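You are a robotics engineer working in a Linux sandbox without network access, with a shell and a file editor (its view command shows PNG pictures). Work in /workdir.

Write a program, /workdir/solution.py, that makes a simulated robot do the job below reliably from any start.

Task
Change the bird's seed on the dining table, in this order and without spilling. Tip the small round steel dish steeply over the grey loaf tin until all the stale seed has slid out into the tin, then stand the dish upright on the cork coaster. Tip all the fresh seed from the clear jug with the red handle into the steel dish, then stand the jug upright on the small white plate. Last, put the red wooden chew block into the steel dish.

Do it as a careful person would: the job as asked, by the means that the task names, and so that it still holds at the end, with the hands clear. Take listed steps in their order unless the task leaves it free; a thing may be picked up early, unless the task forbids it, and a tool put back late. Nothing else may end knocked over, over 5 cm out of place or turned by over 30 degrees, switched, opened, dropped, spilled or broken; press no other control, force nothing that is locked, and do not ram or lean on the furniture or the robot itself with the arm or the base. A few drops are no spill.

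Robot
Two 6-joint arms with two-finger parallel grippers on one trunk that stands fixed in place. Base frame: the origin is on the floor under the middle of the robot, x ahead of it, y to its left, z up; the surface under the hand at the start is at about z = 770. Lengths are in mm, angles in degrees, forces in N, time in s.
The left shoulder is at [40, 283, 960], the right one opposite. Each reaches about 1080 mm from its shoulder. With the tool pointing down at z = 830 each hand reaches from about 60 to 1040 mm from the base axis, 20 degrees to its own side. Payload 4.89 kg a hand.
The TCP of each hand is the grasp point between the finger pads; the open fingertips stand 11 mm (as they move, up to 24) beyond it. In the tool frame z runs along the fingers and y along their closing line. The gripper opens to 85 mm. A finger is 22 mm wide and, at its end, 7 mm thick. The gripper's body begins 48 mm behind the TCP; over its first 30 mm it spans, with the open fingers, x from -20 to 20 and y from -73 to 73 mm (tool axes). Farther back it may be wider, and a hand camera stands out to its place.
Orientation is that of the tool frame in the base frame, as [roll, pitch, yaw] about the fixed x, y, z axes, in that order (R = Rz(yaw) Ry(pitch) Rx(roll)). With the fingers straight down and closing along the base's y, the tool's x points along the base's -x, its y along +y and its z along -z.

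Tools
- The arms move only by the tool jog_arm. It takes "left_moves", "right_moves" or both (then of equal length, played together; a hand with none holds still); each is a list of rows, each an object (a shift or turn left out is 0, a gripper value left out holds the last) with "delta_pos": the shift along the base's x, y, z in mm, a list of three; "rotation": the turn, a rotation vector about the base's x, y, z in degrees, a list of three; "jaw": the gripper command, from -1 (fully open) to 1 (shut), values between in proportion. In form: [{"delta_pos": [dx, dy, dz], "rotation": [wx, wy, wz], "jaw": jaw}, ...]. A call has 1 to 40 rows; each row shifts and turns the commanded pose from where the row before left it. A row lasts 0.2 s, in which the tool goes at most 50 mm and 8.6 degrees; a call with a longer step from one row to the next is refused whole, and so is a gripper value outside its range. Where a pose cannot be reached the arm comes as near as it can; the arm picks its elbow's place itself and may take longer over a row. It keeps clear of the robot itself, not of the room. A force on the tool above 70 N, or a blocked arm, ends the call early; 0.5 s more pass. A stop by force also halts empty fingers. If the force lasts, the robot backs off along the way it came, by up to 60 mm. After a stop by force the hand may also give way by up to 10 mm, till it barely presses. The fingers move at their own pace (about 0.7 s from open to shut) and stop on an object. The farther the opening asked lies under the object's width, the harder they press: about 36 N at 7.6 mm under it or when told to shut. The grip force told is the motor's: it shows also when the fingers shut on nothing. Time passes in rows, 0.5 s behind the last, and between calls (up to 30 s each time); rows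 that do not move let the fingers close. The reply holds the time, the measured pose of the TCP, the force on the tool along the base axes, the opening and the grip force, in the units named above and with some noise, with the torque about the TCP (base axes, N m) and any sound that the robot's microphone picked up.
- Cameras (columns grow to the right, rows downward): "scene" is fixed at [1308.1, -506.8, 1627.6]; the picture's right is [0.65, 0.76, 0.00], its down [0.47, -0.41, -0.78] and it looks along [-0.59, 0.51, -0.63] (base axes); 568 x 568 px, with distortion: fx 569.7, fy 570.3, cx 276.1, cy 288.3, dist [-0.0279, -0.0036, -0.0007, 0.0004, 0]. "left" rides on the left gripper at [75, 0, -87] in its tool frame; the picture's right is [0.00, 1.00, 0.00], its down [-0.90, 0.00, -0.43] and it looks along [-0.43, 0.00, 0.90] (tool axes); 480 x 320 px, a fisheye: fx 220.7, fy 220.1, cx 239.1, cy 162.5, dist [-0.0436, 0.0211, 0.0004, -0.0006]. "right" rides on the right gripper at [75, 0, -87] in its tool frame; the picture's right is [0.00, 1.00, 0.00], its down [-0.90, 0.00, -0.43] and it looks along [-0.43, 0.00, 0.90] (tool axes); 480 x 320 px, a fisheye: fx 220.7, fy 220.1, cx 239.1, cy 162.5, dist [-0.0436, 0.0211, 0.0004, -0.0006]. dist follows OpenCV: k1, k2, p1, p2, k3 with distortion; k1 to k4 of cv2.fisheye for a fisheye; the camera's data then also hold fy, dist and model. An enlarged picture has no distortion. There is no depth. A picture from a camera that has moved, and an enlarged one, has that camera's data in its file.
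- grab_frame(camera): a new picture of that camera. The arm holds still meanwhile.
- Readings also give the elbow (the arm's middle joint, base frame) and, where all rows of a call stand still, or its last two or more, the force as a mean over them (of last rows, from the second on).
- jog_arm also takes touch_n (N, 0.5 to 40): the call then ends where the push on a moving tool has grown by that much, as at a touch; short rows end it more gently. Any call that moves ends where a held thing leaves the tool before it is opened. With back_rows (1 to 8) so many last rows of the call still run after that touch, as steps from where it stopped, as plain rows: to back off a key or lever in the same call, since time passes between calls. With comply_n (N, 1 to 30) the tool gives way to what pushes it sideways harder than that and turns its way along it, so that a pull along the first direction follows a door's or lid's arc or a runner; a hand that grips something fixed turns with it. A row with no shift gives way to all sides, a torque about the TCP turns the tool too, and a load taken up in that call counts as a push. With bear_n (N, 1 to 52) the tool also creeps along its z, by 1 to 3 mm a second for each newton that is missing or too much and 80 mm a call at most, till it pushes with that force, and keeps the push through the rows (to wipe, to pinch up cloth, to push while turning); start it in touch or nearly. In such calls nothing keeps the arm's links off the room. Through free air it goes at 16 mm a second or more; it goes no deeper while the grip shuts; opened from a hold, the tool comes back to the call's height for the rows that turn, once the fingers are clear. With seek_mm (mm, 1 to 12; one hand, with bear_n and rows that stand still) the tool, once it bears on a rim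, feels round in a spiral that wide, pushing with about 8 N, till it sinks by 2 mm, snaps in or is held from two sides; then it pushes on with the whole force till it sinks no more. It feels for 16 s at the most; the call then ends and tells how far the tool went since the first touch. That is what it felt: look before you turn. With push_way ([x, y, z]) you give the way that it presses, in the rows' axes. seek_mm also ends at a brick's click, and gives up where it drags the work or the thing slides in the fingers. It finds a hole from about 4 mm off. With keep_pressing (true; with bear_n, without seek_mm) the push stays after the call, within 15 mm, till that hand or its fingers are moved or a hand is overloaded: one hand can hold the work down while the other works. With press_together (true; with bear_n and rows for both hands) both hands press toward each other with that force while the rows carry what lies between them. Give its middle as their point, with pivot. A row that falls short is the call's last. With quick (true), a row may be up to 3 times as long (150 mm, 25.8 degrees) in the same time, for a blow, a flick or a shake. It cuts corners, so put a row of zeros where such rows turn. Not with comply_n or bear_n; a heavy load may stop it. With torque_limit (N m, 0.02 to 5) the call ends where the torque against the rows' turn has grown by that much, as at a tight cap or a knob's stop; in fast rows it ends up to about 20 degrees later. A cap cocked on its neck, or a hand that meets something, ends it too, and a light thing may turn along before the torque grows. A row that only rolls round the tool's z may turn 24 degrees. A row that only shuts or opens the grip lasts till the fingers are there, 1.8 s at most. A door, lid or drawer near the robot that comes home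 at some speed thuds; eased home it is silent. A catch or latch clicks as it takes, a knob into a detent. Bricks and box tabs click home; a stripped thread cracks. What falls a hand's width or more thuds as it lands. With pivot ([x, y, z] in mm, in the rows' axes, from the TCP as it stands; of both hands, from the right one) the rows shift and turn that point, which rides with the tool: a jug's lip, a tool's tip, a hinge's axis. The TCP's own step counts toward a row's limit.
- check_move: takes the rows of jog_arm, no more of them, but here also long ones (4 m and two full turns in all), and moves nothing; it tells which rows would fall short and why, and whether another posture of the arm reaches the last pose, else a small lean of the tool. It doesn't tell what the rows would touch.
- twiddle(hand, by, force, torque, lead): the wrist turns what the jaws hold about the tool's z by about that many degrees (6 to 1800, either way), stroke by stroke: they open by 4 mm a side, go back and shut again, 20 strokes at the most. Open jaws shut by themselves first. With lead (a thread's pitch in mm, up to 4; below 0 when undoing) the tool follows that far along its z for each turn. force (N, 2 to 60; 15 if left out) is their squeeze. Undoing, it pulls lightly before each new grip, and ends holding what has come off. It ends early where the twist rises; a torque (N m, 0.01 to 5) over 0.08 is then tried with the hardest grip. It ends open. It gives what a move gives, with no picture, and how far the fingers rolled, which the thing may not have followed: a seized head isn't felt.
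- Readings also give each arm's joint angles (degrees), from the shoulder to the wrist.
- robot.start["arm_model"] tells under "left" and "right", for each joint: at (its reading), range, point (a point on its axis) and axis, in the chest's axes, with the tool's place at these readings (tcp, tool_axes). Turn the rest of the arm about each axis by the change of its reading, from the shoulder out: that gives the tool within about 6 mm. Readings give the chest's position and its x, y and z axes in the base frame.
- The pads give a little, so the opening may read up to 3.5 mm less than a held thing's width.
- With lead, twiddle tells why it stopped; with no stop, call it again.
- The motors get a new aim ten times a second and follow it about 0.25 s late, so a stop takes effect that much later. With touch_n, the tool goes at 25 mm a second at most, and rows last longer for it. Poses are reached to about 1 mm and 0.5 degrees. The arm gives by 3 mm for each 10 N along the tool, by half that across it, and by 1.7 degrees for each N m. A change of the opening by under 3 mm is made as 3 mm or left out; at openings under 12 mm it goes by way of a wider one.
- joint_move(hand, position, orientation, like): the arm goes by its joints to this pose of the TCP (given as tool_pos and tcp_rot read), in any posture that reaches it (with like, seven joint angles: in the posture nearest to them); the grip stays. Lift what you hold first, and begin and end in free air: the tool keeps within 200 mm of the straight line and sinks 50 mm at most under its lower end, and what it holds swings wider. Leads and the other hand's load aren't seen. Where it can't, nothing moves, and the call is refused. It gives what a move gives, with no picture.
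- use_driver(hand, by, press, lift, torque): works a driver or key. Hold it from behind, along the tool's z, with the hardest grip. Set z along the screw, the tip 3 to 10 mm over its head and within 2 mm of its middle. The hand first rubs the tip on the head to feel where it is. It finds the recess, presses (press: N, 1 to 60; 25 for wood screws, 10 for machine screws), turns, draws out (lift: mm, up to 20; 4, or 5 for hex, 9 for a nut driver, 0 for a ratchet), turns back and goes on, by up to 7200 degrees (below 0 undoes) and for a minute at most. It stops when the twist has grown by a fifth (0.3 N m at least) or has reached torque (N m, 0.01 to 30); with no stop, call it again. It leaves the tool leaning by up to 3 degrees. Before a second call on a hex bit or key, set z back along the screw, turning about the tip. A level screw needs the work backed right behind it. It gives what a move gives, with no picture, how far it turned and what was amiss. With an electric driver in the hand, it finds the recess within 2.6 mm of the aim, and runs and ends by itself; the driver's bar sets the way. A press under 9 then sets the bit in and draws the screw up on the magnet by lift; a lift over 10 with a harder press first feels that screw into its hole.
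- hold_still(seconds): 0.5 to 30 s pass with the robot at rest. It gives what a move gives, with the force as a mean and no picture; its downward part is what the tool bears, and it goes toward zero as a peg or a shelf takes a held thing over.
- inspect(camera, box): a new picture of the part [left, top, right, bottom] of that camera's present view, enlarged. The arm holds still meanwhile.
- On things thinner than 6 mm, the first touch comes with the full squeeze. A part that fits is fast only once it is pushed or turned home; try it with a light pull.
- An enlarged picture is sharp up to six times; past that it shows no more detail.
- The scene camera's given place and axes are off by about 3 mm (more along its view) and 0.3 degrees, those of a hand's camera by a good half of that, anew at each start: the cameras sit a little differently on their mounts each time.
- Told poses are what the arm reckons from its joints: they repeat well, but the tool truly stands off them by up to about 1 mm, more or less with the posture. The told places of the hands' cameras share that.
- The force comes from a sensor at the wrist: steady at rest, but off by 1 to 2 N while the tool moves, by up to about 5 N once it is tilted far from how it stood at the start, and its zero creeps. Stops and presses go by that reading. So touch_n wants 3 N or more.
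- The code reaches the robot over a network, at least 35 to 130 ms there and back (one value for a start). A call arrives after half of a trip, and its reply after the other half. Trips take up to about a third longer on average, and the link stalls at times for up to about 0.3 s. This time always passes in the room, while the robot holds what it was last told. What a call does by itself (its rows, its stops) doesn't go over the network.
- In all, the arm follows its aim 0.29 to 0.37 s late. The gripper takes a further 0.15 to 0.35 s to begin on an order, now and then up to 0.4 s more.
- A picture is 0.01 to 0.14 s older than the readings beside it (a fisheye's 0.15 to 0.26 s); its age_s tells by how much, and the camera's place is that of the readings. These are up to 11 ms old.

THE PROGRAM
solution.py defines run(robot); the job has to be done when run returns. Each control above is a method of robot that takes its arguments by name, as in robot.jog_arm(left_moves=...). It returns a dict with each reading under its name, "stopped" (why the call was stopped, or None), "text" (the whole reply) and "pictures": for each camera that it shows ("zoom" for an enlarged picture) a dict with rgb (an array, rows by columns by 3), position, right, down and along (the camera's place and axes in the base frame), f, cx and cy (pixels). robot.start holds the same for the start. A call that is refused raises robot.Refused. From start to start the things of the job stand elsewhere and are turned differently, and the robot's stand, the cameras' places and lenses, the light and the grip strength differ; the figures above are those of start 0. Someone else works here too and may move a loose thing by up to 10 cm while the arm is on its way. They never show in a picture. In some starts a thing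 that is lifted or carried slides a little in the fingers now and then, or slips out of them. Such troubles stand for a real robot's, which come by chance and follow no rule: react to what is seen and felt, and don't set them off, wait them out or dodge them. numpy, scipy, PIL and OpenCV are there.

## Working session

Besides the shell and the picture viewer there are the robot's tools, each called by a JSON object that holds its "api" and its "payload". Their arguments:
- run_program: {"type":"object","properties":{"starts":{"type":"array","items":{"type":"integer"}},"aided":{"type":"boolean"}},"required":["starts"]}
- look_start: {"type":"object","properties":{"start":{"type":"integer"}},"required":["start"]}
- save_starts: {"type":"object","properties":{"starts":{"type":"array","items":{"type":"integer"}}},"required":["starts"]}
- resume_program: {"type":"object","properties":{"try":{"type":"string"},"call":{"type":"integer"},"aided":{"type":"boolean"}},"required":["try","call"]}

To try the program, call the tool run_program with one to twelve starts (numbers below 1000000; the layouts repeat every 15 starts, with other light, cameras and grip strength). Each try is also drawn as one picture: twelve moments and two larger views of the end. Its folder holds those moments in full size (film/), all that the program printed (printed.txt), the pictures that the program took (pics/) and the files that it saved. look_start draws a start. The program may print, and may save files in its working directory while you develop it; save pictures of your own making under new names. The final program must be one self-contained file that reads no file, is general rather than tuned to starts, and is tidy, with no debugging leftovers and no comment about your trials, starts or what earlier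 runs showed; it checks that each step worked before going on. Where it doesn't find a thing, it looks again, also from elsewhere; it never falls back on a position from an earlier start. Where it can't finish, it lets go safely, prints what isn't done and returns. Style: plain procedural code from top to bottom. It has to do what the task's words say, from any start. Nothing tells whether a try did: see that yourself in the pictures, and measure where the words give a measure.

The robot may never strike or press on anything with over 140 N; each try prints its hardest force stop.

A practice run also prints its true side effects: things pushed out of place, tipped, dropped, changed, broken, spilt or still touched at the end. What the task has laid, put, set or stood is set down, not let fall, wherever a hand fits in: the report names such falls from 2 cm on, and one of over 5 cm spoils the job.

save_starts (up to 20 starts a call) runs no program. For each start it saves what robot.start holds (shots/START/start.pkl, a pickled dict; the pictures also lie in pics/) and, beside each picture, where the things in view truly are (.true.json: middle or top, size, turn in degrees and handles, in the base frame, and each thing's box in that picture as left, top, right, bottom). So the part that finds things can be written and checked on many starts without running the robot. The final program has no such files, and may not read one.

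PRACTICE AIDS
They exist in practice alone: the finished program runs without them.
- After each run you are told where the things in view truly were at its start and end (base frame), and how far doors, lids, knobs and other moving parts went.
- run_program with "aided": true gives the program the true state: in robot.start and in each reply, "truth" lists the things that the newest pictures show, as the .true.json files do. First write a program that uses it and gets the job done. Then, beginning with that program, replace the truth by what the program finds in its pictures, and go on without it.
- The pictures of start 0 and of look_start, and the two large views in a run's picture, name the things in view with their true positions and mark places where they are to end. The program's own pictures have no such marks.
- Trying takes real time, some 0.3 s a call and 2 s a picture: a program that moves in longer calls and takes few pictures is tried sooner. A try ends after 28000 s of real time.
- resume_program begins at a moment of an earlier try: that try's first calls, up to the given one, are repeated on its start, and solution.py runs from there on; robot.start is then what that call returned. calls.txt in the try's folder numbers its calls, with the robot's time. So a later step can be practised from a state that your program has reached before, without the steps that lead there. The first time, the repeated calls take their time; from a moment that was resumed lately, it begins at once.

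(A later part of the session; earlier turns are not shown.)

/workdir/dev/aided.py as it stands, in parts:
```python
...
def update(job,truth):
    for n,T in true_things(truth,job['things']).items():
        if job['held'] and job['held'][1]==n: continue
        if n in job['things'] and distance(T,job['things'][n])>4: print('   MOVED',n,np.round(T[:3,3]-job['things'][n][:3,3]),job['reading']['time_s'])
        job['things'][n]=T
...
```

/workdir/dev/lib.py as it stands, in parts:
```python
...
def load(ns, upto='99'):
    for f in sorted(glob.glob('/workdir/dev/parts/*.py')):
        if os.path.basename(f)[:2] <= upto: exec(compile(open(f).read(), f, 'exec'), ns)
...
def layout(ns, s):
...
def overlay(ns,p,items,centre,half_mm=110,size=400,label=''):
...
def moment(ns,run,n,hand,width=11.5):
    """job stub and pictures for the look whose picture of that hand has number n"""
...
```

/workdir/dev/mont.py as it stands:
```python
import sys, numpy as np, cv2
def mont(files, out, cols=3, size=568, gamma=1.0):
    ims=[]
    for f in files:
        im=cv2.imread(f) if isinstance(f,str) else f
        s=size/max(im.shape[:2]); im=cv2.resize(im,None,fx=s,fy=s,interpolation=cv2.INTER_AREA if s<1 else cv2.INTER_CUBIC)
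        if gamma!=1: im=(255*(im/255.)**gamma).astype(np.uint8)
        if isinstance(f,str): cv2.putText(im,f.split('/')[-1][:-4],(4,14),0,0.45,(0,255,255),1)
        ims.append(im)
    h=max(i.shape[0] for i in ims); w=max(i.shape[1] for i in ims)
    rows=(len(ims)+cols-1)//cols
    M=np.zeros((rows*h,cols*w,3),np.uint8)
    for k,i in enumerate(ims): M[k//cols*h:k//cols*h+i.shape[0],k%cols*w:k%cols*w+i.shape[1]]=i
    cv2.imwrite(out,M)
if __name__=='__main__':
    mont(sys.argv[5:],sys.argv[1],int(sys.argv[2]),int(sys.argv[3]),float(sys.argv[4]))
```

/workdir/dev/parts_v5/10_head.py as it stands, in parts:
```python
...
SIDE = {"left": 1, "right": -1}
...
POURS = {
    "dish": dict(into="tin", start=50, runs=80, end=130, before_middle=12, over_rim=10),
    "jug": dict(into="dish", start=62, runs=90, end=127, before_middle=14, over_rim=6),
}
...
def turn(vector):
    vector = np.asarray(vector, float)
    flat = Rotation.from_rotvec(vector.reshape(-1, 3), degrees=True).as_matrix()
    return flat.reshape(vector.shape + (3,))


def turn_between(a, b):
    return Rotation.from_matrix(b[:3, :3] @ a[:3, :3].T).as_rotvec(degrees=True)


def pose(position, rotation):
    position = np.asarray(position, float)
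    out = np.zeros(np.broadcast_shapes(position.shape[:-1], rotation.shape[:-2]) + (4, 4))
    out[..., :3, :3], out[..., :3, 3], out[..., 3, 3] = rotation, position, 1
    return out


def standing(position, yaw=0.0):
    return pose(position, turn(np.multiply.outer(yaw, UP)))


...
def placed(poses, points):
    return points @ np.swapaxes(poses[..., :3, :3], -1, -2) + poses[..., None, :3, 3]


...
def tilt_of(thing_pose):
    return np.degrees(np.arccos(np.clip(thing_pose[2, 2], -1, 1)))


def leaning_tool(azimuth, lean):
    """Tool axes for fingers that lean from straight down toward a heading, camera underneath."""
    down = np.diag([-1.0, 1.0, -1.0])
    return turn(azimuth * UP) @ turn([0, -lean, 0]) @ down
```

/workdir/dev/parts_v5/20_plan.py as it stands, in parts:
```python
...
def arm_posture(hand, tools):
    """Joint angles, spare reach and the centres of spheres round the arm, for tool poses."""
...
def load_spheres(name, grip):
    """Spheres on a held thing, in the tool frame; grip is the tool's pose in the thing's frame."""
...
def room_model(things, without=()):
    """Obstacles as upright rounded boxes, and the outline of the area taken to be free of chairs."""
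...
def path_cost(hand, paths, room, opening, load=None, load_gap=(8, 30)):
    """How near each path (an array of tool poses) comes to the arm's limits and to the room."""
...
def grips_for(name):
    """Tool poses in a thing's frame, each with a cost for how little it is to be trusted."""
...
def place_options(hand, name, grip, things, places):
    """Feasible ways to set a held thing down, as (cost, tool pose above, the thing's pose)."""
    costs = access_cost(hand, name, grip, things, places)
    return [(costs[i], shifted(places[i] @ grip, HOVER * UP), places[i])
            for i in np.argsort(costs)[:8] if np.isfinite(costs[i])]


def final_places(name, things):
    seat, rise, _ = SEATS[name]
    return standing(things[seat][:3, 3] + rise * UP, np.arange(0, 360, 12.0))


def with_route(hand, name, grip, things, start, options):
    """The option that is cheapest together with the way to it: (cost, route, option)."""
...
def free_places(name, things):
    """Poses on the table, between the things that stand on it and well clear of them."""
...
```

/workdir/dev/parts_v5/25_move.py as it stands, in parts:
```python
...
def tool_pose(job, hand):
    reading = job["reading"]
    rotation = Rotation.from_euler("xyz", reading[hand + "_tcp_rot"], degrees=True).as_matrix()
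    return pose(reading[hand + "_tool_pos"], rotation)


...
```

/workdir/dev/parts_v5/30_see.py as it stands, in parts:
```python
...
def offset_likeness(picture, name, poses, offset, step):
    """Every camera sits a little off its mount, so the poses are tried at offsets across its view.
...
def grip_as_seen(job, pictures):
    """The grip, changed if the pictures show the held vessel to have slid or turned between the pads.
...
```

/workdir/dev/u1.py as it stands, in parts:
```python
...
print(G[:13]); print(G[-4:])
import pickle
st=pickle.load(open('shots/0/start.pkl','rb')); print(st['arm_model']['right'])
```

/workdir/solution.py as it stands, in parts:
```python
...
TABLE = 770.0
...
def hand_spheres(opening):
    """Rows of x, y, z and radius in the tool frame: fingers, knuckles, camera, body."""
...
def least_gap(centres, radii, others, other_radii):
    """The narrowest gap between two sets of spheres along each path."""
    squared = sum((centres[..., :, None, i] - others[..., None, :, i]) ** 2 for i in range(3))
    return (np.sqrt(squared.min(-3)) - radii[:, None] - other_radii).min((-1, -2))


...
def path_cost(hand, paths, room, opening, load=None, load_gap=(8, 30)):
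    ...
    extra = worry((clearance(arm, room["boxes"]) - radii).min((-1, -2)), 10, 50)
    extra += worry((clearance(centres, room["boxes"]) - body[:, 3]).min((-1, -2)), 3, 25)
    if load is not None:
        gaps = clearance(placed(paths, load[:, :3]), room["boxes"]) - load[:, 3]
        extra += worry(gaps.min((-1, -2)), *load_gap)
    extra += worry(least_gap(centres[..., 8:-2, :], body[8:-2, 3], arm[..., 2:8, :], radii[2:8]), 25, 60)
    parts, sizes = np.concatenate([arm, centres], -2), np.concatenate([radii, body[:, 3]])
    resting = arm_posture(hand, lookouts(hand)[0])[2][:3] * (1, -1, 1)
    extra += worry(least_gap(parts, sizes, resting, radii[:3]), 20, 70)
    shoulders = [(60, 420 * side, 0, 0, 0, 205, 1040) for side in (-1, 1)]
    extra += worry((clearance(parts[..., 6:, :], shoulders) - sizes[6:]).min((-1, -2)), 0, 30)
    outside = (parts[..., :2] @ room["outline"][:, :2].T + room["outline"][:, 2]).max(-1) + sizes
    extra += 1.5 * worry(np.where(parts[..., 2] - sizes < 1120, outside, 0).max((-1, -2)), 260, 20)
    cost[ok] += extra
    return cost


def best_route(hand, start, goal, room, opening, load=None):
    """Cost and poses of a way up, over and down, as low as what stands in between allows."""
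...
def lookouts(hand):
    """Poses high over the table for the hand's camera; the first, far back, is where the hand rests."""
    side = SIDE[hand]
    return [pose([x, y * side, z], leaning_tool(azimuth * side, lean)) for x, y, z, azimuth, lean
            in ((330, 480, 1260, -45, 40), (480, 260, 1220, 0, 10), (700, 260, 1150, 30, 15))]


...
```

View /workdir/pics/m1.png

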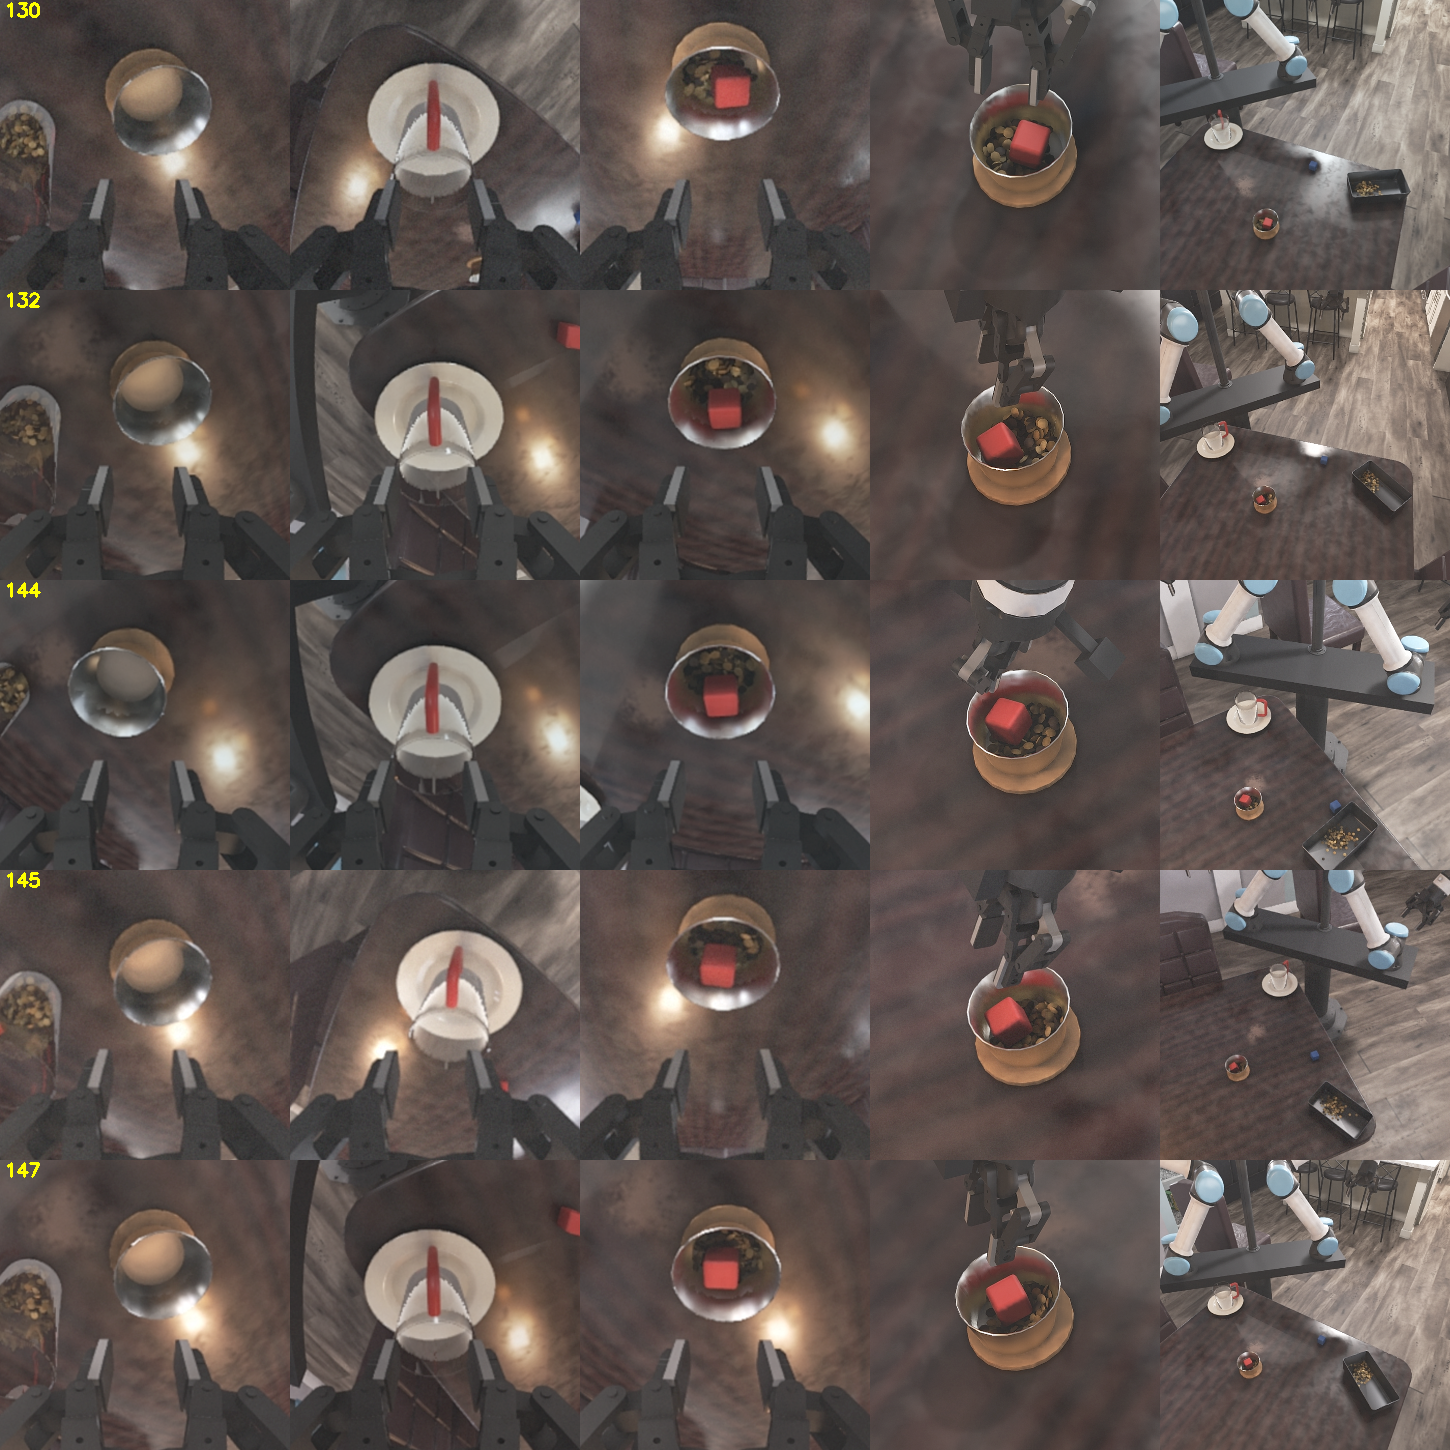

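View /workdir/pics/m2.png

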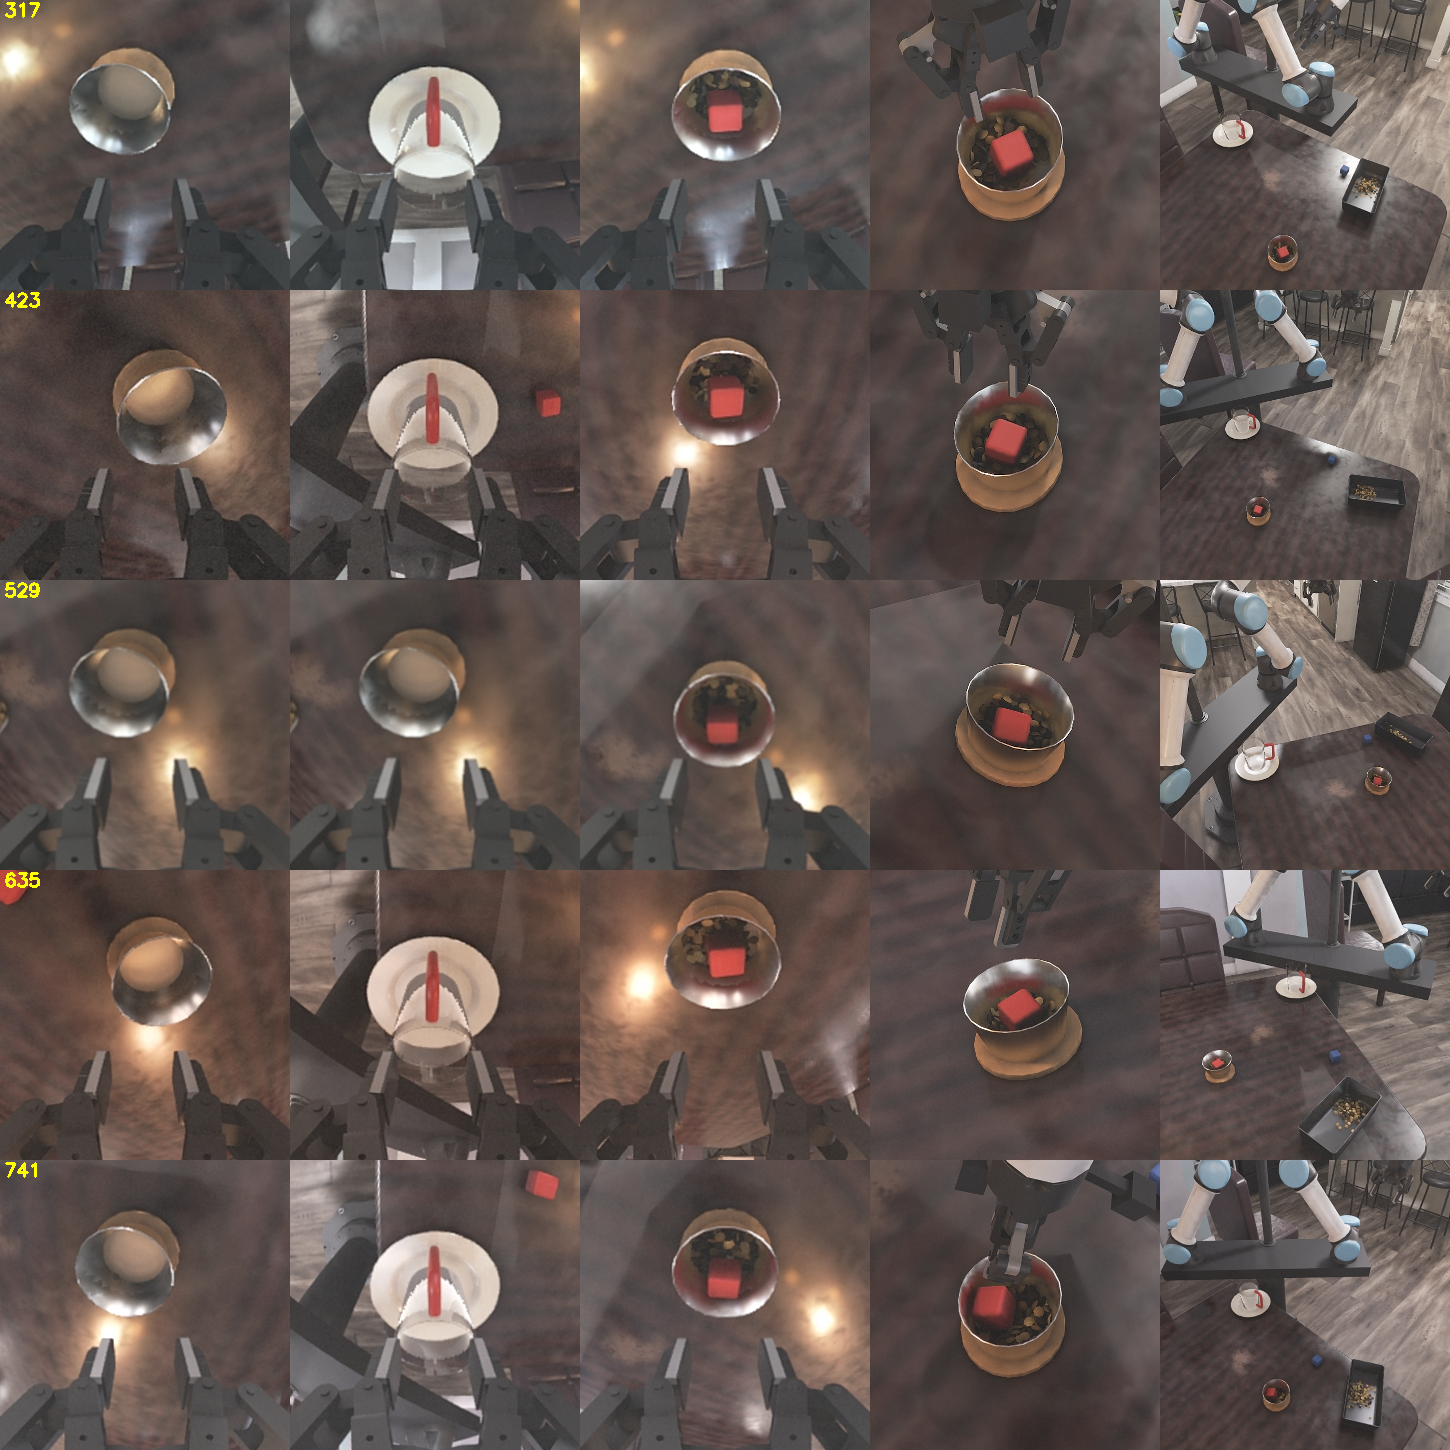

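```bash
cd /workdir && export OMP_NUM_THREADS=1 OPENBLAS_NUM_THREADS=1 && nproc && cat > dev/u3.py <<'E'
import sys; sys.path.insert(0,'dev')
from lib import *
from mont import mont
ns={}; load(ns); globals().update(ns)
np.set_printoptions(precision=2,suppress=True,linewidth=200)
run='022_start211'
nominal=pose([76,0,100],leaning_tool(180,70)); ims=[]
def ev(job,pics,g,step=2.5):
    V=(tool_pose(job,'left')@np.linalg.inv(g))[None]
    out=[offset_likeness(p,'jug',V,np.zeros(3),step) for p in pics]
    return np.array([o[0].max() for o in out]), [o[1][o[0].argmax()] for o in out]
grip=nominal
for n in (171,177,184,190,197,202):
    job,pics=moment(ns,run,n,'left'); job['held']=('left','jug',grip)
    new=grip_as_seen(job,pics)
    print(n,'nominal',*ev(job,pics,nominal),'\n   before',ev(job,pics,grip)[0],'new',*ev(job,pics,new)); grip=new
    V=tool_pose(job,'left')@np.linalg.inv(nominal)
    if n<190:
        for q in pics: ims.append(overlay(ns,q,[('jug',V,(0,255,0))],placed(V,np.array([[20,0,60.]]))[0],110,500,str(n)))
mont(ims,'pics/m.png',3,500)
E
python3 dev/u3.py
```

```text
1
171 nominal [0.34 0.14 0.44] [array([ 2.51,  4.84, -1.22]), array([-2.19, -1.21,  2.49]), array([-0.37,  2.35,  2.62])] 
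   before [0.34 0.14 0.44] new [0.34 0.14 0.44] [array([ 2.51,  4.84, -1.22]), array([-2.19, -1.21,  2.49]), array([-0.37,  2.35,  2.62])]
177 nominal [0.21 0.14 0.23] [array([0.47, 2.43, 0.36]), array([-1.5 , -1.99,  0.26]), array([0., 0., 0.])] 
   before [0.21 0.14 0.23] new [0.12 0.14 0.66] [array([-1.46,  5.21,  1.39]), array([-2.83, -1.52, -4.57]), array([ 2.18, -1.85,  2.09])]
184 nominal [0.23 0.17 0.29] [array([3.36, 4.47, 0.01]), array([ 1.45, -0.44,  1.99]), array([-2.23,  1.81, -2.07])] 
   before [0.15 0.11 0.26] new [0.22 0.21 0.3 ] [array([-2.87, -2.03,  0.35]), array([0., 0., 0.]), array([-1.37,  2.07,  0.27])]
190 nominal [0.2  0.14 0.21] [array([0.47, 2.43, 0.36]), array([-1.64,  0.59, -4.69]), array([ 2.2 , -1.83,  2.08])] 
   before [0.28 0.18 0.2 ] new [0.14 0.12 0.68] [array([-1.46,  5.21,  1.4 ]), array([-3.11, -1.38, -4.44]), array([0.85, 0.26, 2.34])]
197 nominal [0.19 0.17 0.28] [array([ 3.34,  4.48, -0.  ]), array([-2.65, -1.64, -1.67]), array([-3.06,  1.55, -4.42])] 
   before [0.15 0.11 0.26] new [0.28 0.19 0.31] [array([-2.36,  0.37,  0.74]), array([-2.65, -1.68, -1.63]), array([-2.22,  1.81, -2.07])]
202 nominal [0.22 0.17 0.28] [array([ 3.34,  4.48, -0.  ]), array([-2.65, -1.64, -1.67]), array([-3.06,  1.55, -4.42])] 
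   before [0.29 0.19 0.31] new [0.29 0.19 0.31] [array([-2.36,  0.37,  0.74]), array([-2.65, -1.68, -1.63]), array([-1.37,  2.07,  0.26])]
```

View /workdir/pics/m.png

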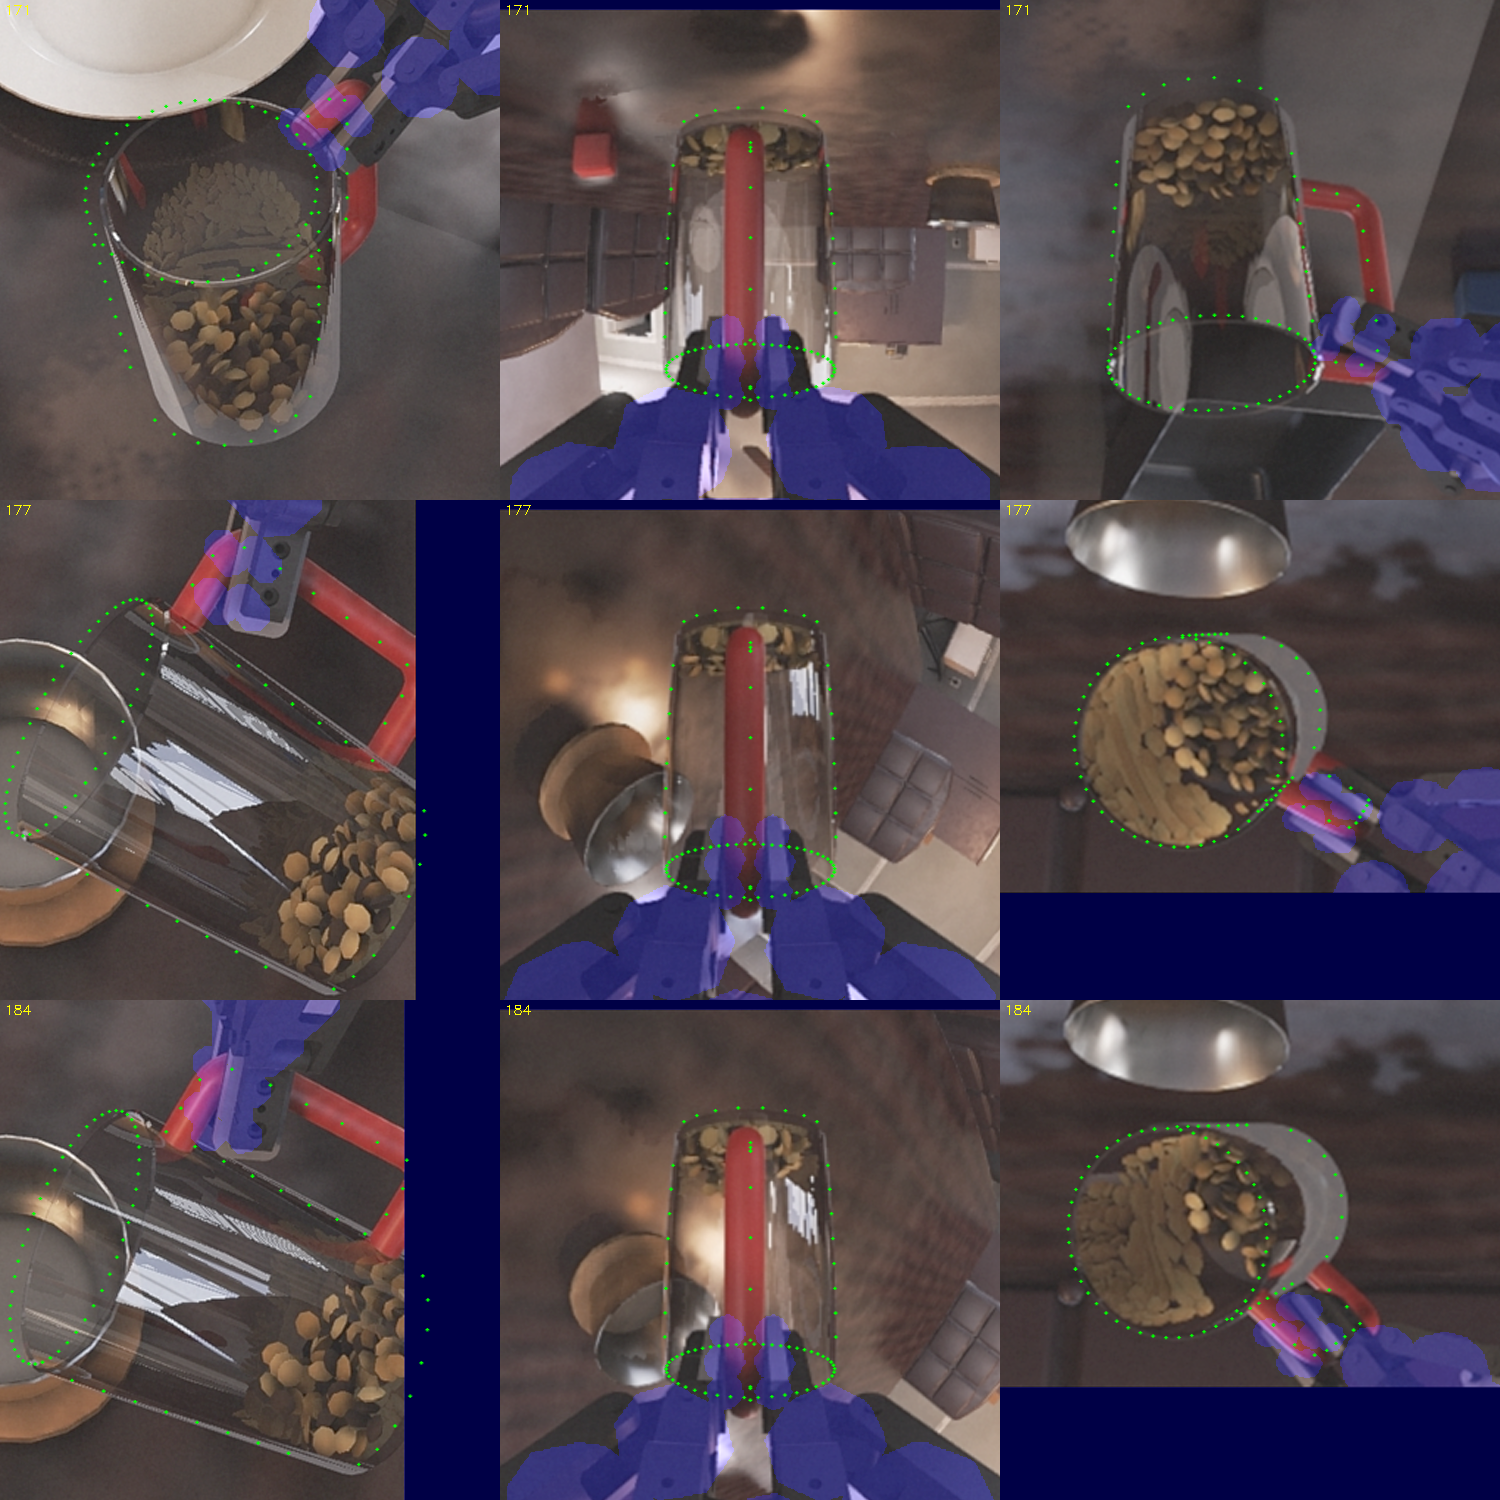

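```bash
cd /workdir && export OMP_NUM_THREADS=1 OPENBLAS_NUM_THREADS=1 && cat > dev/u4.py <<'E'
import sys; sys.path.insert(0,'dev')
from lib import *
ns={}; load(ns); globals().update(ns)
np.set_printoptions(precision=2,suppress=True,linewidth=200)
def segments(run):
    fs=sorted(glob.glob(f'runs/{run}/pics/*.png'),key=lambda f:int(os.path.basename(f).split('_')[0]))
    L=[(int(os.path.basename(f).split('_')[0]),os.path.basename(f)[:-4].split('_')[1]) for f in fs]
    nums={n for n,_ in L}; scenes={n for n,c in L if c=='scene'}; segs=[[]]
    for n,c in L:
        if c=='scene': segs.append([])
        elif c in SIDE and not ({n,n-1,n-2}&scenes) and (n-1 in nums or n+1 in nums): segs[-1].append((n,c))
    return [s for s in segs if len(s)>4]
def ev(job,pics,name,hand,g):
    V=(tool_pose(job,hand)@np.linalg.inv(g))[None]
    return np.array([offset_likeness(p,name,V,np.zeros(3),2.5)[0].max() for p in pics])
def held_looks(run):
    for seg in segments(run):
        hand=max(SIDE,key=lambda h:sum(c==h for _,c in seg)); ns_=[n for n,c in seg if c==hand]
        if len(ns_)<5: continue
        job,pics=moment(ns,run,ns_[3],hand); T=tool_pose(job,hand); c=[]
        for name in POURS:
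            for g,_ in grips_for(name):
                V=T@np.linalg.inv(g)
                if tilt_of(V)<3 and abs(V[2,3]-802)<8: c.append((ev(job,pics,name,hand,g).sum(),name,g))
        if not c: continue
        _,name,g=max(c,key=lambda e:e[0])
        yield hand,name,g,ns_[3:-1]
if __name__=='__main__':
  out=[]
  for run in sorted(os.path.basename(d) for d in glob.glob('runs/02[012]_*')):
    for hand,name,g,looks in held_looks(run):
        for n in looks:
            job,pics=moment(ns,run,n,hand); job['held']=(hand,name,g)
            new=grip_as_seen(job,pics)
            if new is not g:
                a,b=ev(job,pics,name,hand,g),ev(job,pics,name,hand,new)
                own=int(np.argmin([np.linalg.norm(p['position']-tool_pose(job,hand)[:3,3]) for p in pics]))
                ch=np.linalg.inv(new)@g
                print(run,n,hand,name,'shift',ch[:3,3].round(0),'turn',turn_between(np.eye(4),ch).round(0),'before',a,'gain',b-a,'own',own,flush=True)
                out.append((run,n,hand,name,g,new))
            g=new
    print(run,'ok',flush=True)
  pickle.dump(out,open('dev/changes.pkl','wb'))
E
time timeout 570 python3 dev/u4.py > dev/u4.txt; grep -v ' ok' dev/u4.txt; tail -1 dev/u4.txt
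```

```text
020_start113 48 left dish shift [ 1.  0. -3.] turn [ 1. -6.  2.] before [0.03 0.06 0.06] gain [-0.01  0.18  0.05] own 1
020_start114 34 left dish shift [ 7. -0.  1.] turn [-0. -5.  2.] before [0.02 0.   0.08] gain [0.16 0.12 0.04] own 1
020_start114 116 left jug shift [1. 0. 4.] turn [-2. -0.  0.] before [0.27 0.18 0.35] gain [0.12 0.06 0.07] own 1
020_start115 41 left dish shift [ 5.  0. -3.] turn [-2. -7. -2.] before [ 0.03 -0.01  0.17] gain [0.07 0.21 0.03] own 1
020_start115 70 left dish shift [-2.  0.  5.] turn [ 0.  1. -1.] before [-0.    0.23  0.24] gain [ 0.3  -0.1   0.03] own 1
020_start117 34 left dish shift [ 0.  0. -4.] turn [-0. -6. -0.] before [0.04 0.02 0.15] gain [0.22 0.14 0.06] own 1
020_start117 160 left jug shift [10.  0.  3.] turn [-7. 22.  9.] before [-0.15  0.07 -0.11] gain [0.52 0.1  0.51] own 1
021_start120 34 left dish shift [-0.  0.  1.] turn [-3. -4. -4.] before [0.17 0.07 0.12] gain [0.08 0.19 0.07] own 1
021_start120 124 right jug shift [6. 0. 2.] turn [-0.  0.  2.] before [0.32 0.17 0.07] gain [0.2  0.   0.07] own 2
021_start120 171 left jug shift [5. 0. 4.] turn [-3. -6.  3.] before [0.42 0.13] gain [0.29 0.02] own 1
021_start120 197 left jug shift [-8.  0. -1.] turn [ 1.  6. -4.] before [0.23 0.17 0.34] gain [0.23 0.05 0.2 ] own 1
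021_start121 48 left dish shift [-3. -0.  1.] turn [-9. -4. -7.] before [ 0.01 -0.06  0.06] gain [0.08 0.15 0.14] own 1
021_start122 41 left dish shift [ 3. -0.  3.] turn [ -5. -13.  -5.] before [ 0.02 -0.01 -0.  ] gain [0.06 0.23 0.17] own 1
021_start123 41 left dish shift [ 0. -0. -2.] turn [-1. -5. -3.] before [ 0.09 -0.02  0.1 ] gain [0.04 0.15 0.09] own 1
021_start123 164 left jug shift [-5.  0.  5.] turn [-1.  2. -0.] before [0.38 0.13 0.35] gain [0.17 0.05 0.01] own 1
021_start123 171 left jug shift [ 2.  0. -2.] turn [-0.  4.  2.] before [0.19 0.15 0.35] gain [0.03 0.03 0.2 ] own 1
021_start123 189 left jug shift [ 3.  0. -3.] turn [ 4. -3. -1.] before [0.26 0.24 0.42] gain [ 0.03 -0.03  0.21] own 1
021_start124 41 left dish shift [ 2. -0. -1.] turn [ 3. -5.  2.] before [0.05 0.   0.27] gain [0.08 0.22 0.02] own 1
021_start125 34 left dish shift [1. 0. 0.] turn [ 1. -6. -1.] before [0.25 0.02 0.1 ] gain [0.07 0.29 0.07] own 1
021_start125 123 left jug shift [-1.  0.  3.] turn [ 3. -0.  2.] before [0.46 0.19 0.33] gain [-0.03  0.05  0.21] own 1
021_start126 64 left dish shift [-1.  0.  2.] turn [ 0. -3.  0.] before [0.14 0.13 0.34] gain [0.1  0.11 0.03] own 1
021_start127 34 left dish shift [ 3.  0. -2.] turn [-2. -3.  2.] before [ 0.09 -0.    0.29] gain [0.11 0.04 0.07] own 1
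021_start127 41 left dish shift [-1. -0.  5.] turn [ 1. -7. -2.] before [-0.01  0.15  0.07] gain [0.22 0.11 0.17] own 1
021_start127 177 left jug shift [ 4. -0.  3.] turn [ 1. -6.  2.] before [0.23 0.17 0.31] gain [0.07 0.04 0.14] own 1
021_start127 196 left jug shift [-2.  0. -3.] turn [-3. -1.  6.] before [0.29 0.18 0.17] gain [-0.1  -0.04  0.37] own 1
021_start127 203 left jug shift [-4. -0.  1.] turn [-0.  6. -8.] before [ 0.14  0.14 -0.07] gain [0.37 0.01 0.09] own 1
021_start128 34 left dish shift [1. 0. 2.] turn [ 0. -5.  1.] before [0.16 0.06 0.16] gain [0.09 0.13 0.07] own 1
021_start131 35 left dish shift [ 2. -0.  1.] turn [ 0. -4. -1.] before [0.09 0.08 0.13] gain [0.01 0.18 0.05] own 1
021_start131 86 left dish shift [ 5.  0. -1.] turn [-1. -6. -1.] before [0.01 0.   0.14] gain [0.17 0.12 0.03] own 1
021_start133 34 left dish shift [-0.  0. -0.] turn [-2. -5. -3.] before [ 0.25 -0.    0.12] gain [0.03 0.21 0.07] own 1
021_start134 41 left dish shift [-1. -0.  9.] turn [ -0. -13.  -1.] before [-0.03 -0.02  0.25] gain [0.18 0.2  0.1 ] own 1
021_start134 98 left dish shift [-1. -0.  8.] turn [ 2. -3.  2.] before [0.07 0.12 0.2 ] gain [0.23 0.07 0.04] own 1
022_start129 34 left dish shift [5. 0. 4.] turn [ 1. -3.  3.] before [0.03 0.01 0.15] gain [0.12 0.06 0.05] own 1
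022_start129 70 left dish shift [-3. -0. -1.] turn [-1. -5. -2.] before [0.22 0.09 0.25] gain [0.06 0.16 0.1 ] own 1
022_start129 130 left jug shift [-1. -0.  2.] turn [-0. -5.  0.] before [0.1  0.13 0.21] gain [0.26 0.07 0.02] own 1
022_start130 70 left dish shift [ 2. -0. -0.] turn [-2. -5. -2.] before [0.15 0.08 0.19] gain [0.14 0.12 0.06] own 1
022_start130 115 left jug shift [-6.  0. -0.] turn [-1. -0. -1.] before [0.24 0.14 0.16] gain [ 0.31  0.02 -0.03] own 1
022_start130 122 left jug shift [ 5.  0. -2.] turn [-1.  1.  1.] before [0.17 0.13 0.42] gain [ 0.26  0.01 -0.05] own 1
022_start130 122 left jug shift [ 5.  0. -2.] turn [-1.  1.  1.] before [0.17 0.13 0.42] gain [ 0.26  0.01 -0.05] own 1
real	9m30.008s
user	8m42.737s
sys	1m3.718s
```

```bash
cd /workdir && export OMP_NUM_THREADS=1 OPENBLAS_NUM_THREADS=1 && cat > dev/u5.py <<'E'
import sys; sys.path.insert(0,'dev')
from lib import *
ns={}; load(ns); globals().update(ns)
np.set_printoptions(precision=2,suppress=True,linewidth=200)
run='022_start211'
things=layout(ns,1); things['dish']=standing([1014,-64,777]); things['jug']=standing([690,-20,770],110.)
grip=pose([76,0,100],leaning_tool(180,70))
job,pics=moment(ns,run,385,'left'); job['held']=('left','jug',grip); grip=grip_as_seen(job,pics)
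print(grip)
job,pics=moment(ns,run,409,'left'); T=tool_pose(job,'left')
print('now',T[:3,3],arm_posture('left',T)[:2], path_cost('left',T[None,None],room_model(things,['jug']),10,load_spheres('jug',grip)))
for nm,places in (('plate',final_places('jug',things)),('free',free_places('jug',things))):
  for lean in (0,4,-4,8,-8,12,-12,16,-16,20,-20):
    o=place_options('left','jug',grip,things,places@pose([0,0,0],turn(lean*grip[:3,1])))
    print(nm,lean,len(o),[round(x[0],1) for x in o], with_route('left','jug',grip,things,T,o)[0])
E
python3 dev/u5.py
```

```text
[[ -0.06   0.06  -1.    81.12]
 [ -0.06  -1.    -0.06   0.82]
 [ -1.     0.06   0.06 108.12]
 [  0.     0.     0.     1.  ]]
now [964.7   20.13 928.99] (array([ 64.82,  56.91, 186.28,  67.41, -71.91]), np.float64(98.53941218522925)) [0.45]
plate 0 1 [np.float64(2.3)] inf
plate 4 0 [] inf
plate -4 0 [] inf
plate 8 1 [np.float64(1.9)] 4.550803854466946
plate -8 0 [] inf
plate 12 3 [np.float64(1.1), np.float64(1.2), np.float64(1.6)] 2.555268971076236
plate -12 0 [] inf
plate 16 7 [np.float64(0.7), np.float64(0.8), np.float64(0.8), np.float64(0.9), np.float64(1.0), np.float64(1.4), np.float64(1.9)] 1.7835490729397607
plate -16 0 [] inf
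plate 20 8 [np.float64(0.4), np.float64(0.4), np.float64(0.5), np.float64(0.6), np.float64(0.7), np.float64(0.8), np.float64(0.9), np.float64(1.0)] 0.9564030304131068
plate -20 0 [] inf
free 0 0 [] inf
free 4 0 [] inf
free -4 0 [] inf
free 8 0 [] inf
free -8 0 [] inf
free 12 4 [np.float64(1.4), np.float64(1.5), np.float64(1.5), np.float64(1.6)] 3.1846845357583855
free -12 0 [] inf
free 16 8 [np.float64(0.5), np.float64(0.5), np.float64(0.5), np.float64(0.5), np.float64(0.5), np.float64(0.5), np.float64(0.5), np.float64(0.5)] 0.6126266520458005
free -16 0 [] inf
free 20 8 [np.float64(0.0), np.float64(0.0), np.float64(0.0), np.float64(0.0), np.float64(0.0), np.float64(0.0), np.float64(0.0), np.float64(0.0)] 0.16316167397032597
free -20 0 [] inf
```

```bash
cd /workdir && head -8 runs/022_start129/calls.txt && python3 - <<'E'
src=open('dev/sol_v5.py').read().replace("resting, radii[:3]), 20, 70)","resting, radii[:3]), -5, -4)")
src+='''
import pickle
def run(robot):
    job={"robot":robot,"reading":robot.start,"things":{}, "held":None}
    room=dict(boxes=[(0, 0, 0, 3000, 3000, 0, TABLE), (60, 0, 0, 130, 530, 0, 820)],outline=np.array([[1.,0,-5000]]))
    rng=np.random.default_rng(1); out=[]
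    print(robot.start["text"])
    while len(out)<700:
        hand=("left","right")[len(out)%2]; s=SIDE[hand]; near=len(out)%4<2
        p=[rng.uniform(250,1000),s*rng.uniform(-450,800),rng.uniform(800,1050)]
        R=leaning_tool(rng.uniform(0,360),rng.uniform(0,95))@turn([0,0,rng.uniform(-180,180)*(rng.random()<0.4)])
        T=pose(p,R); c=path_cost(hand,T[None,None],room,40)[0]
        if not np.isfinite(c) or (not near and c<0.25): continue
        _,_,arm,rad=arm_posture(hand,T); oth=arm_posture(hand,lookouts(hand)[0])[2]*(1,-1,1); body=hand_spheres(40)
        gap=least_gap(np.vstack([arm,placed(T,body[:,:3])])[None],np.concatenate([rad,body[:,3]]),oth,rad)
        if near and gap>80: continue
        cost,route=best_route(hand,tool_pose(job,hand),T,room,40)
        if not np.isfinite(cost): continue
        rows=[{"delta_pos":(b[:3,3]-a[:3,3]).tolist(),"rotation":turn_between(a,b).tolist()} for a,b in zip(route,route[1:])]
        r=robot.check_move(**{hand+"_moves":rows})
        if len(out)<6: print({k:v for k,v in r.items() if k!="pictures"})
        out.append((hand,route,r["text"]))
    pickle.dump(out,open("cal.pkl","wb"))
'''
open('solution.py','w').write(src)
E
```

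```text
1 2.9 s jog_arm
2 6.2 s jog_arm
3 7.2 s hold_still
4 7.3 s grab_frame
5 7.4 s grab_frame
6 7.4 s grab_frame
7 41.4 s jog_arm
8 43.3 s jog_arm
```

{"api": "resume_program", "payload": {"try": "022_start129", "call": 3}}

```text
start 129: the program ran to its end; ended at 66 s after 700 calls; force stops 0; side effects: none; picture: runs/024_start129/film.png
truly, at the start (base frame, mm): bird seed cup middle [565.0, 128.0, 795.0], turned 114.0 degrees; loaf tin middle [842.0, 261.0, 802.0], turned -35.0 degrees; cork coaster middle [783.0, -62.0, 773.0], turned -143.0 degrees; measuring jug middle [602.0, -113.0, 830.0], turned 131.0 degrees; side plate middle [391.0, -190.0, 781.0], turned 130.0 degrees; wooden chew block middle [491.0, 53.0, 785.0], turned -22.0 degrees; wooden chew block middle [721.0, 226.0, 785.0], turned -135.0 degrees
truly, at the end (base frame, mm): bird seed cup middle [565.0, 128.0, 795.0], turned 114.0 degrees; loaf tin middle [842.0, 261.0, 802.0], turned -35.0 degrees; cork coaster middle [783.0, -62.0, 773.0], turned -143.0 degrees; measuring jug middle [602.0, -113.0, 830.0], turned 131.0 degrees; side plate middle [391.0, -190.0, 781.0], turned 130.0 degrees; wooden chew block middle [491.0, 53.0, 785.0], turned -22.0 degrees
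time_s: 7.2
left_tool_pos: [330.1, 479.9, 1260.3]
left_tcp_rot: [179.9, 40.2, 134.9]
left_wrist_force: [-0.2, 0.7, 0.5]
left_mean force: [-0.14, 0.46, 0.52]
left_wrist_torque: [-0.08, -0.04, -0.04]
left_grip_width: 85.2
left_grip_force: 0.0
left_joint angles: [-81.9, -35.3, 0.0, 97.4, 35.3, 58.9, -134.5]
left_elbow: [33.0, 176.2, 1306.9]
right_tool_pos: [330.5, -480.0, 1260.1]
right_tcp_rot: [180.0, 40.0, -134.9]
right_wrist_force: [1.0, -0.5, -0.4]
right_mean force: [0.98, -0.4, -0.21]
right_wrist_torque: [0.14, 0.12, 0.1]
right_grip_width: 85.2
right_grip_force: 0.2
right_joint angles: [-81.6, -35.2, 0.0, 97.4, 35.6, 59.0, -134.2]
right_elbow: [31.1, -177.0, 1307.0]
chest position: [-0.0, -0.1, 960.1]
chest axes: [[1.0, 0.0, 0.0], [0.0, 1.0, 0.0], [0.0, 0.0, 1.0]]
{'stopped': None, 'text': 'left hand would fall short: row 20, 21 (row 20: the arm would meet the other arm; short by 13.0 mm and 3.0 degrees; no clear posture reaches the last pose from here; it does with the tool turned by [-25.0, 16.0, 3.0] degrees about the base axes)', 'left hand would fall short': 'row 20, 21 (row 20: the arm would meet the other arm; short by 13.0 mm and 3.0 degrees; no clear posture reaches the last pose from here; it does with the tool turned by [-25.0, 16.0, 3.0] degrees about the base axes)'}
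{'stopped': None, 'text': 'every row is in reach', 'every row is in reach': ''}
{'stopped': None, 'text': 'every row is in reach', 'every row is in reach': ''}
{'stopped': None, 'text': "right hand would fall short: row 21 (row 21: the arm would meet the robot's body; short by 5.0 mm and 1.0 degrees; no clear posture reaches the last pose from here; it does with the tool turned by [0.0, -7.0, 13.0] degrees about the base axes)", 'right hand would fall short': "row 21 (row 21: the arm would meet the robot's body; short by 5.0 mm and 1.0 degrees; no clear posture reaches the last pose from here; it does with the tool turned by [0.0, -7.0, 13.0] degrees about the base axes)"}
{'stopped': None, 'text': 'every row is in reach', 'every row is in reach': ''}
{'stopped': None, 'text': 'every row is in reach', 'every row is in reach': ''}
```

```bash
cd /workdir && cp dev/sol_v5.py solution.py && export OMP_NUM_THREADS=1 OPENBLAS_NUM_THREADS=1 && cat > dev/u6.py <<'E'
import sys,re,collections; sys.path.insert(0,'dev')
from lib import *
ns={}; load(ns); globals().update(ns)
np.set_printoptions(precision=0,suppress=True,linewidth=200)
D=pickle.load(open('runs/024_start129/cal.pkl','rb'))
def gaps(hand,T):
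    _,_,arm,rad=arm_posture(hand,T); oth=arm_posture(hand,lookouts(hand)[0])[2]*(1,-1,1); body=hand_spheres(85)
    P=np.vstack([arm,placed(T,body[:,:3])]); S=np.concatenate([rad,body[:,3]])
    return np.linalg.norm(P[:,None]-oth[None],axis=-1)-S[:,None]-rad
cnt=collections.Counter(); okg=[]; bad=[]
for hand,route,text in D:
    m=re.search(r'\(row (\d+): ([^;]*); short by ([\d.]+) mm and ([\d.]+)',text)
    if not m: cnt[text[:60]]+=1; okg.append(min(gaps(hand,T).min() for T in route)); continue
    cnt[m[2]]+=1; k=int(m[1]); G=gaps(hand,route[k]); G0=gaps(hand,route[k-1])
    if 'other arm' in m[2]: bad.append((round(G.min()),round(G0.min()),np.unravel_index(G.argmin(),G.shape),float(m[3]),float(m[4])))
    else:
        j,r,_,_=arm_posture(hand,route[k]); print(hand,k,m[2],m[3],m[4],route[k][:3,3],'z',(route[k][:3,2]*100),'j',j,round(r),'gap',round(G.min()))
print(cnt); print(np.array(sorted(okg))[:200:5])
for b in sorted(bad,reverse=True)[:30]: print(b[0],b[1],[int(x) for x in b[2]],b[3],b[4])
E
python3 dev/u6.py
```

```text
right 21 the arm would meet the robot's body 5.0 1.0 [ 951. -751.  898.] z [  2. -87. -49.] j [ 77.  26. 132. 146.  57.] 22 gap 500
left 19 the arm would meet the robot's body 8.0 3.0 [729. 432. 947.] z [ 23.  83. -51.] j [ 35.  98. 151. 148.  69.] 280 gap 316
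left 21 the arm would meet the robot's body 16.0 3.0 [ 703.  228. 1017.] z [ 72.  66. -20.] j [ 41. 100. 203. 154. -98.] 292 gap 231
left 20 the arm would meet the robot's body 17.0 2.0 [ 509.  106. 1060.] z [ 65.  55. -53.] j [ 12. 110. 134. 147.  76.] 349 gap 138
right 21 the arm would meet the robot's body 4.0 1.0 [ 828. -443.  844.] z [ 24. -82. -52.] j [ 54.  80. 154. 146.  66.] 191 gap 366
left 21 the arm would meet the robot's body 32.0 4.0 [ 624. -170.  860.] z [ 82.  37. -44.] j [ 60.  69. 155. 151.  61.] 145 gap 122
left 21 the arm would meet the robot's body 8.0 1.0 [ 472. -115.  942.] z [ 90.  18. -41.] j [ 40. 102. 180. 149.  48.] 301 gap 68
left 20 the arm would meet the robot's body 3.0 0.0 [ 678. -227.  995.] z [ 82.  31. -48.] j [ 59.  48. 138. 147.  55.] 72 gap 123
Counter({'every row is in reach': 603, 'the arm would meet the other arm': 89, "the arm would meet the robot's body": 8})
[-2.  3. 10. 13. 16. 17. 22. 24. 28. 29. 32. 33. 35. 37. 39. 41. 43. 44. 45. 46. 47. 49. 50. 51. 52. 54. 54. 55. 56. 57. 57. 58. 59. 61. 62. 63. 64. 65. 66. 67.]
80 26 [12, 0] 20.0 0.0
66 72 [12, 1] 4.0 1.0
65 30 [29, 0] 32.0 0.0
61 74 [12, 1] 7.0 1.0
59 61 [9, 0] 28.0 4.0
56 64 [9, 0] 6.0 0.0
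55 66 [12, 1] 17.0 2.0
54 64 [10, 1] 9.0 1.0
54 16 [12, 0] 66.0 0.0
51 68 [12, 1] 24.0 1.0
51 63 [9, 0] 23.0 3.0
51 59 [12, 1] 24.0 2.0
51 52 [10, 1] 18.0 4.0
50 63 [9, 1] 8.0 2.0
49 59 [23, 1] 23.0 3.0
48 61 [12, 1] 8.0 1.0
47 72 [33, 0] 6.0 1.0
47 62 [9, 0] 29.0 3.0
47 61 [9, 1] 24.0 6.0
47 61 [9, 1] 4.0 0.0
46 52 [9, 1] 7.0 1.0
46 50 [12, 1] 24.0 3.0
46 47 [9, 1] 7.0 1.0
43 58 [12, 1] 6.0 1.0
43 52 [12, 1] 8.0 1.0
43 52 [9, 1] 9.0 0.0
42 61 [12, 1] 25.0 2.0
42 53 [10, 1] 29.0 6.0
40 59 [12, 1] 11.0 1.0
40 56 [9, 1] 13.0 3.0
```

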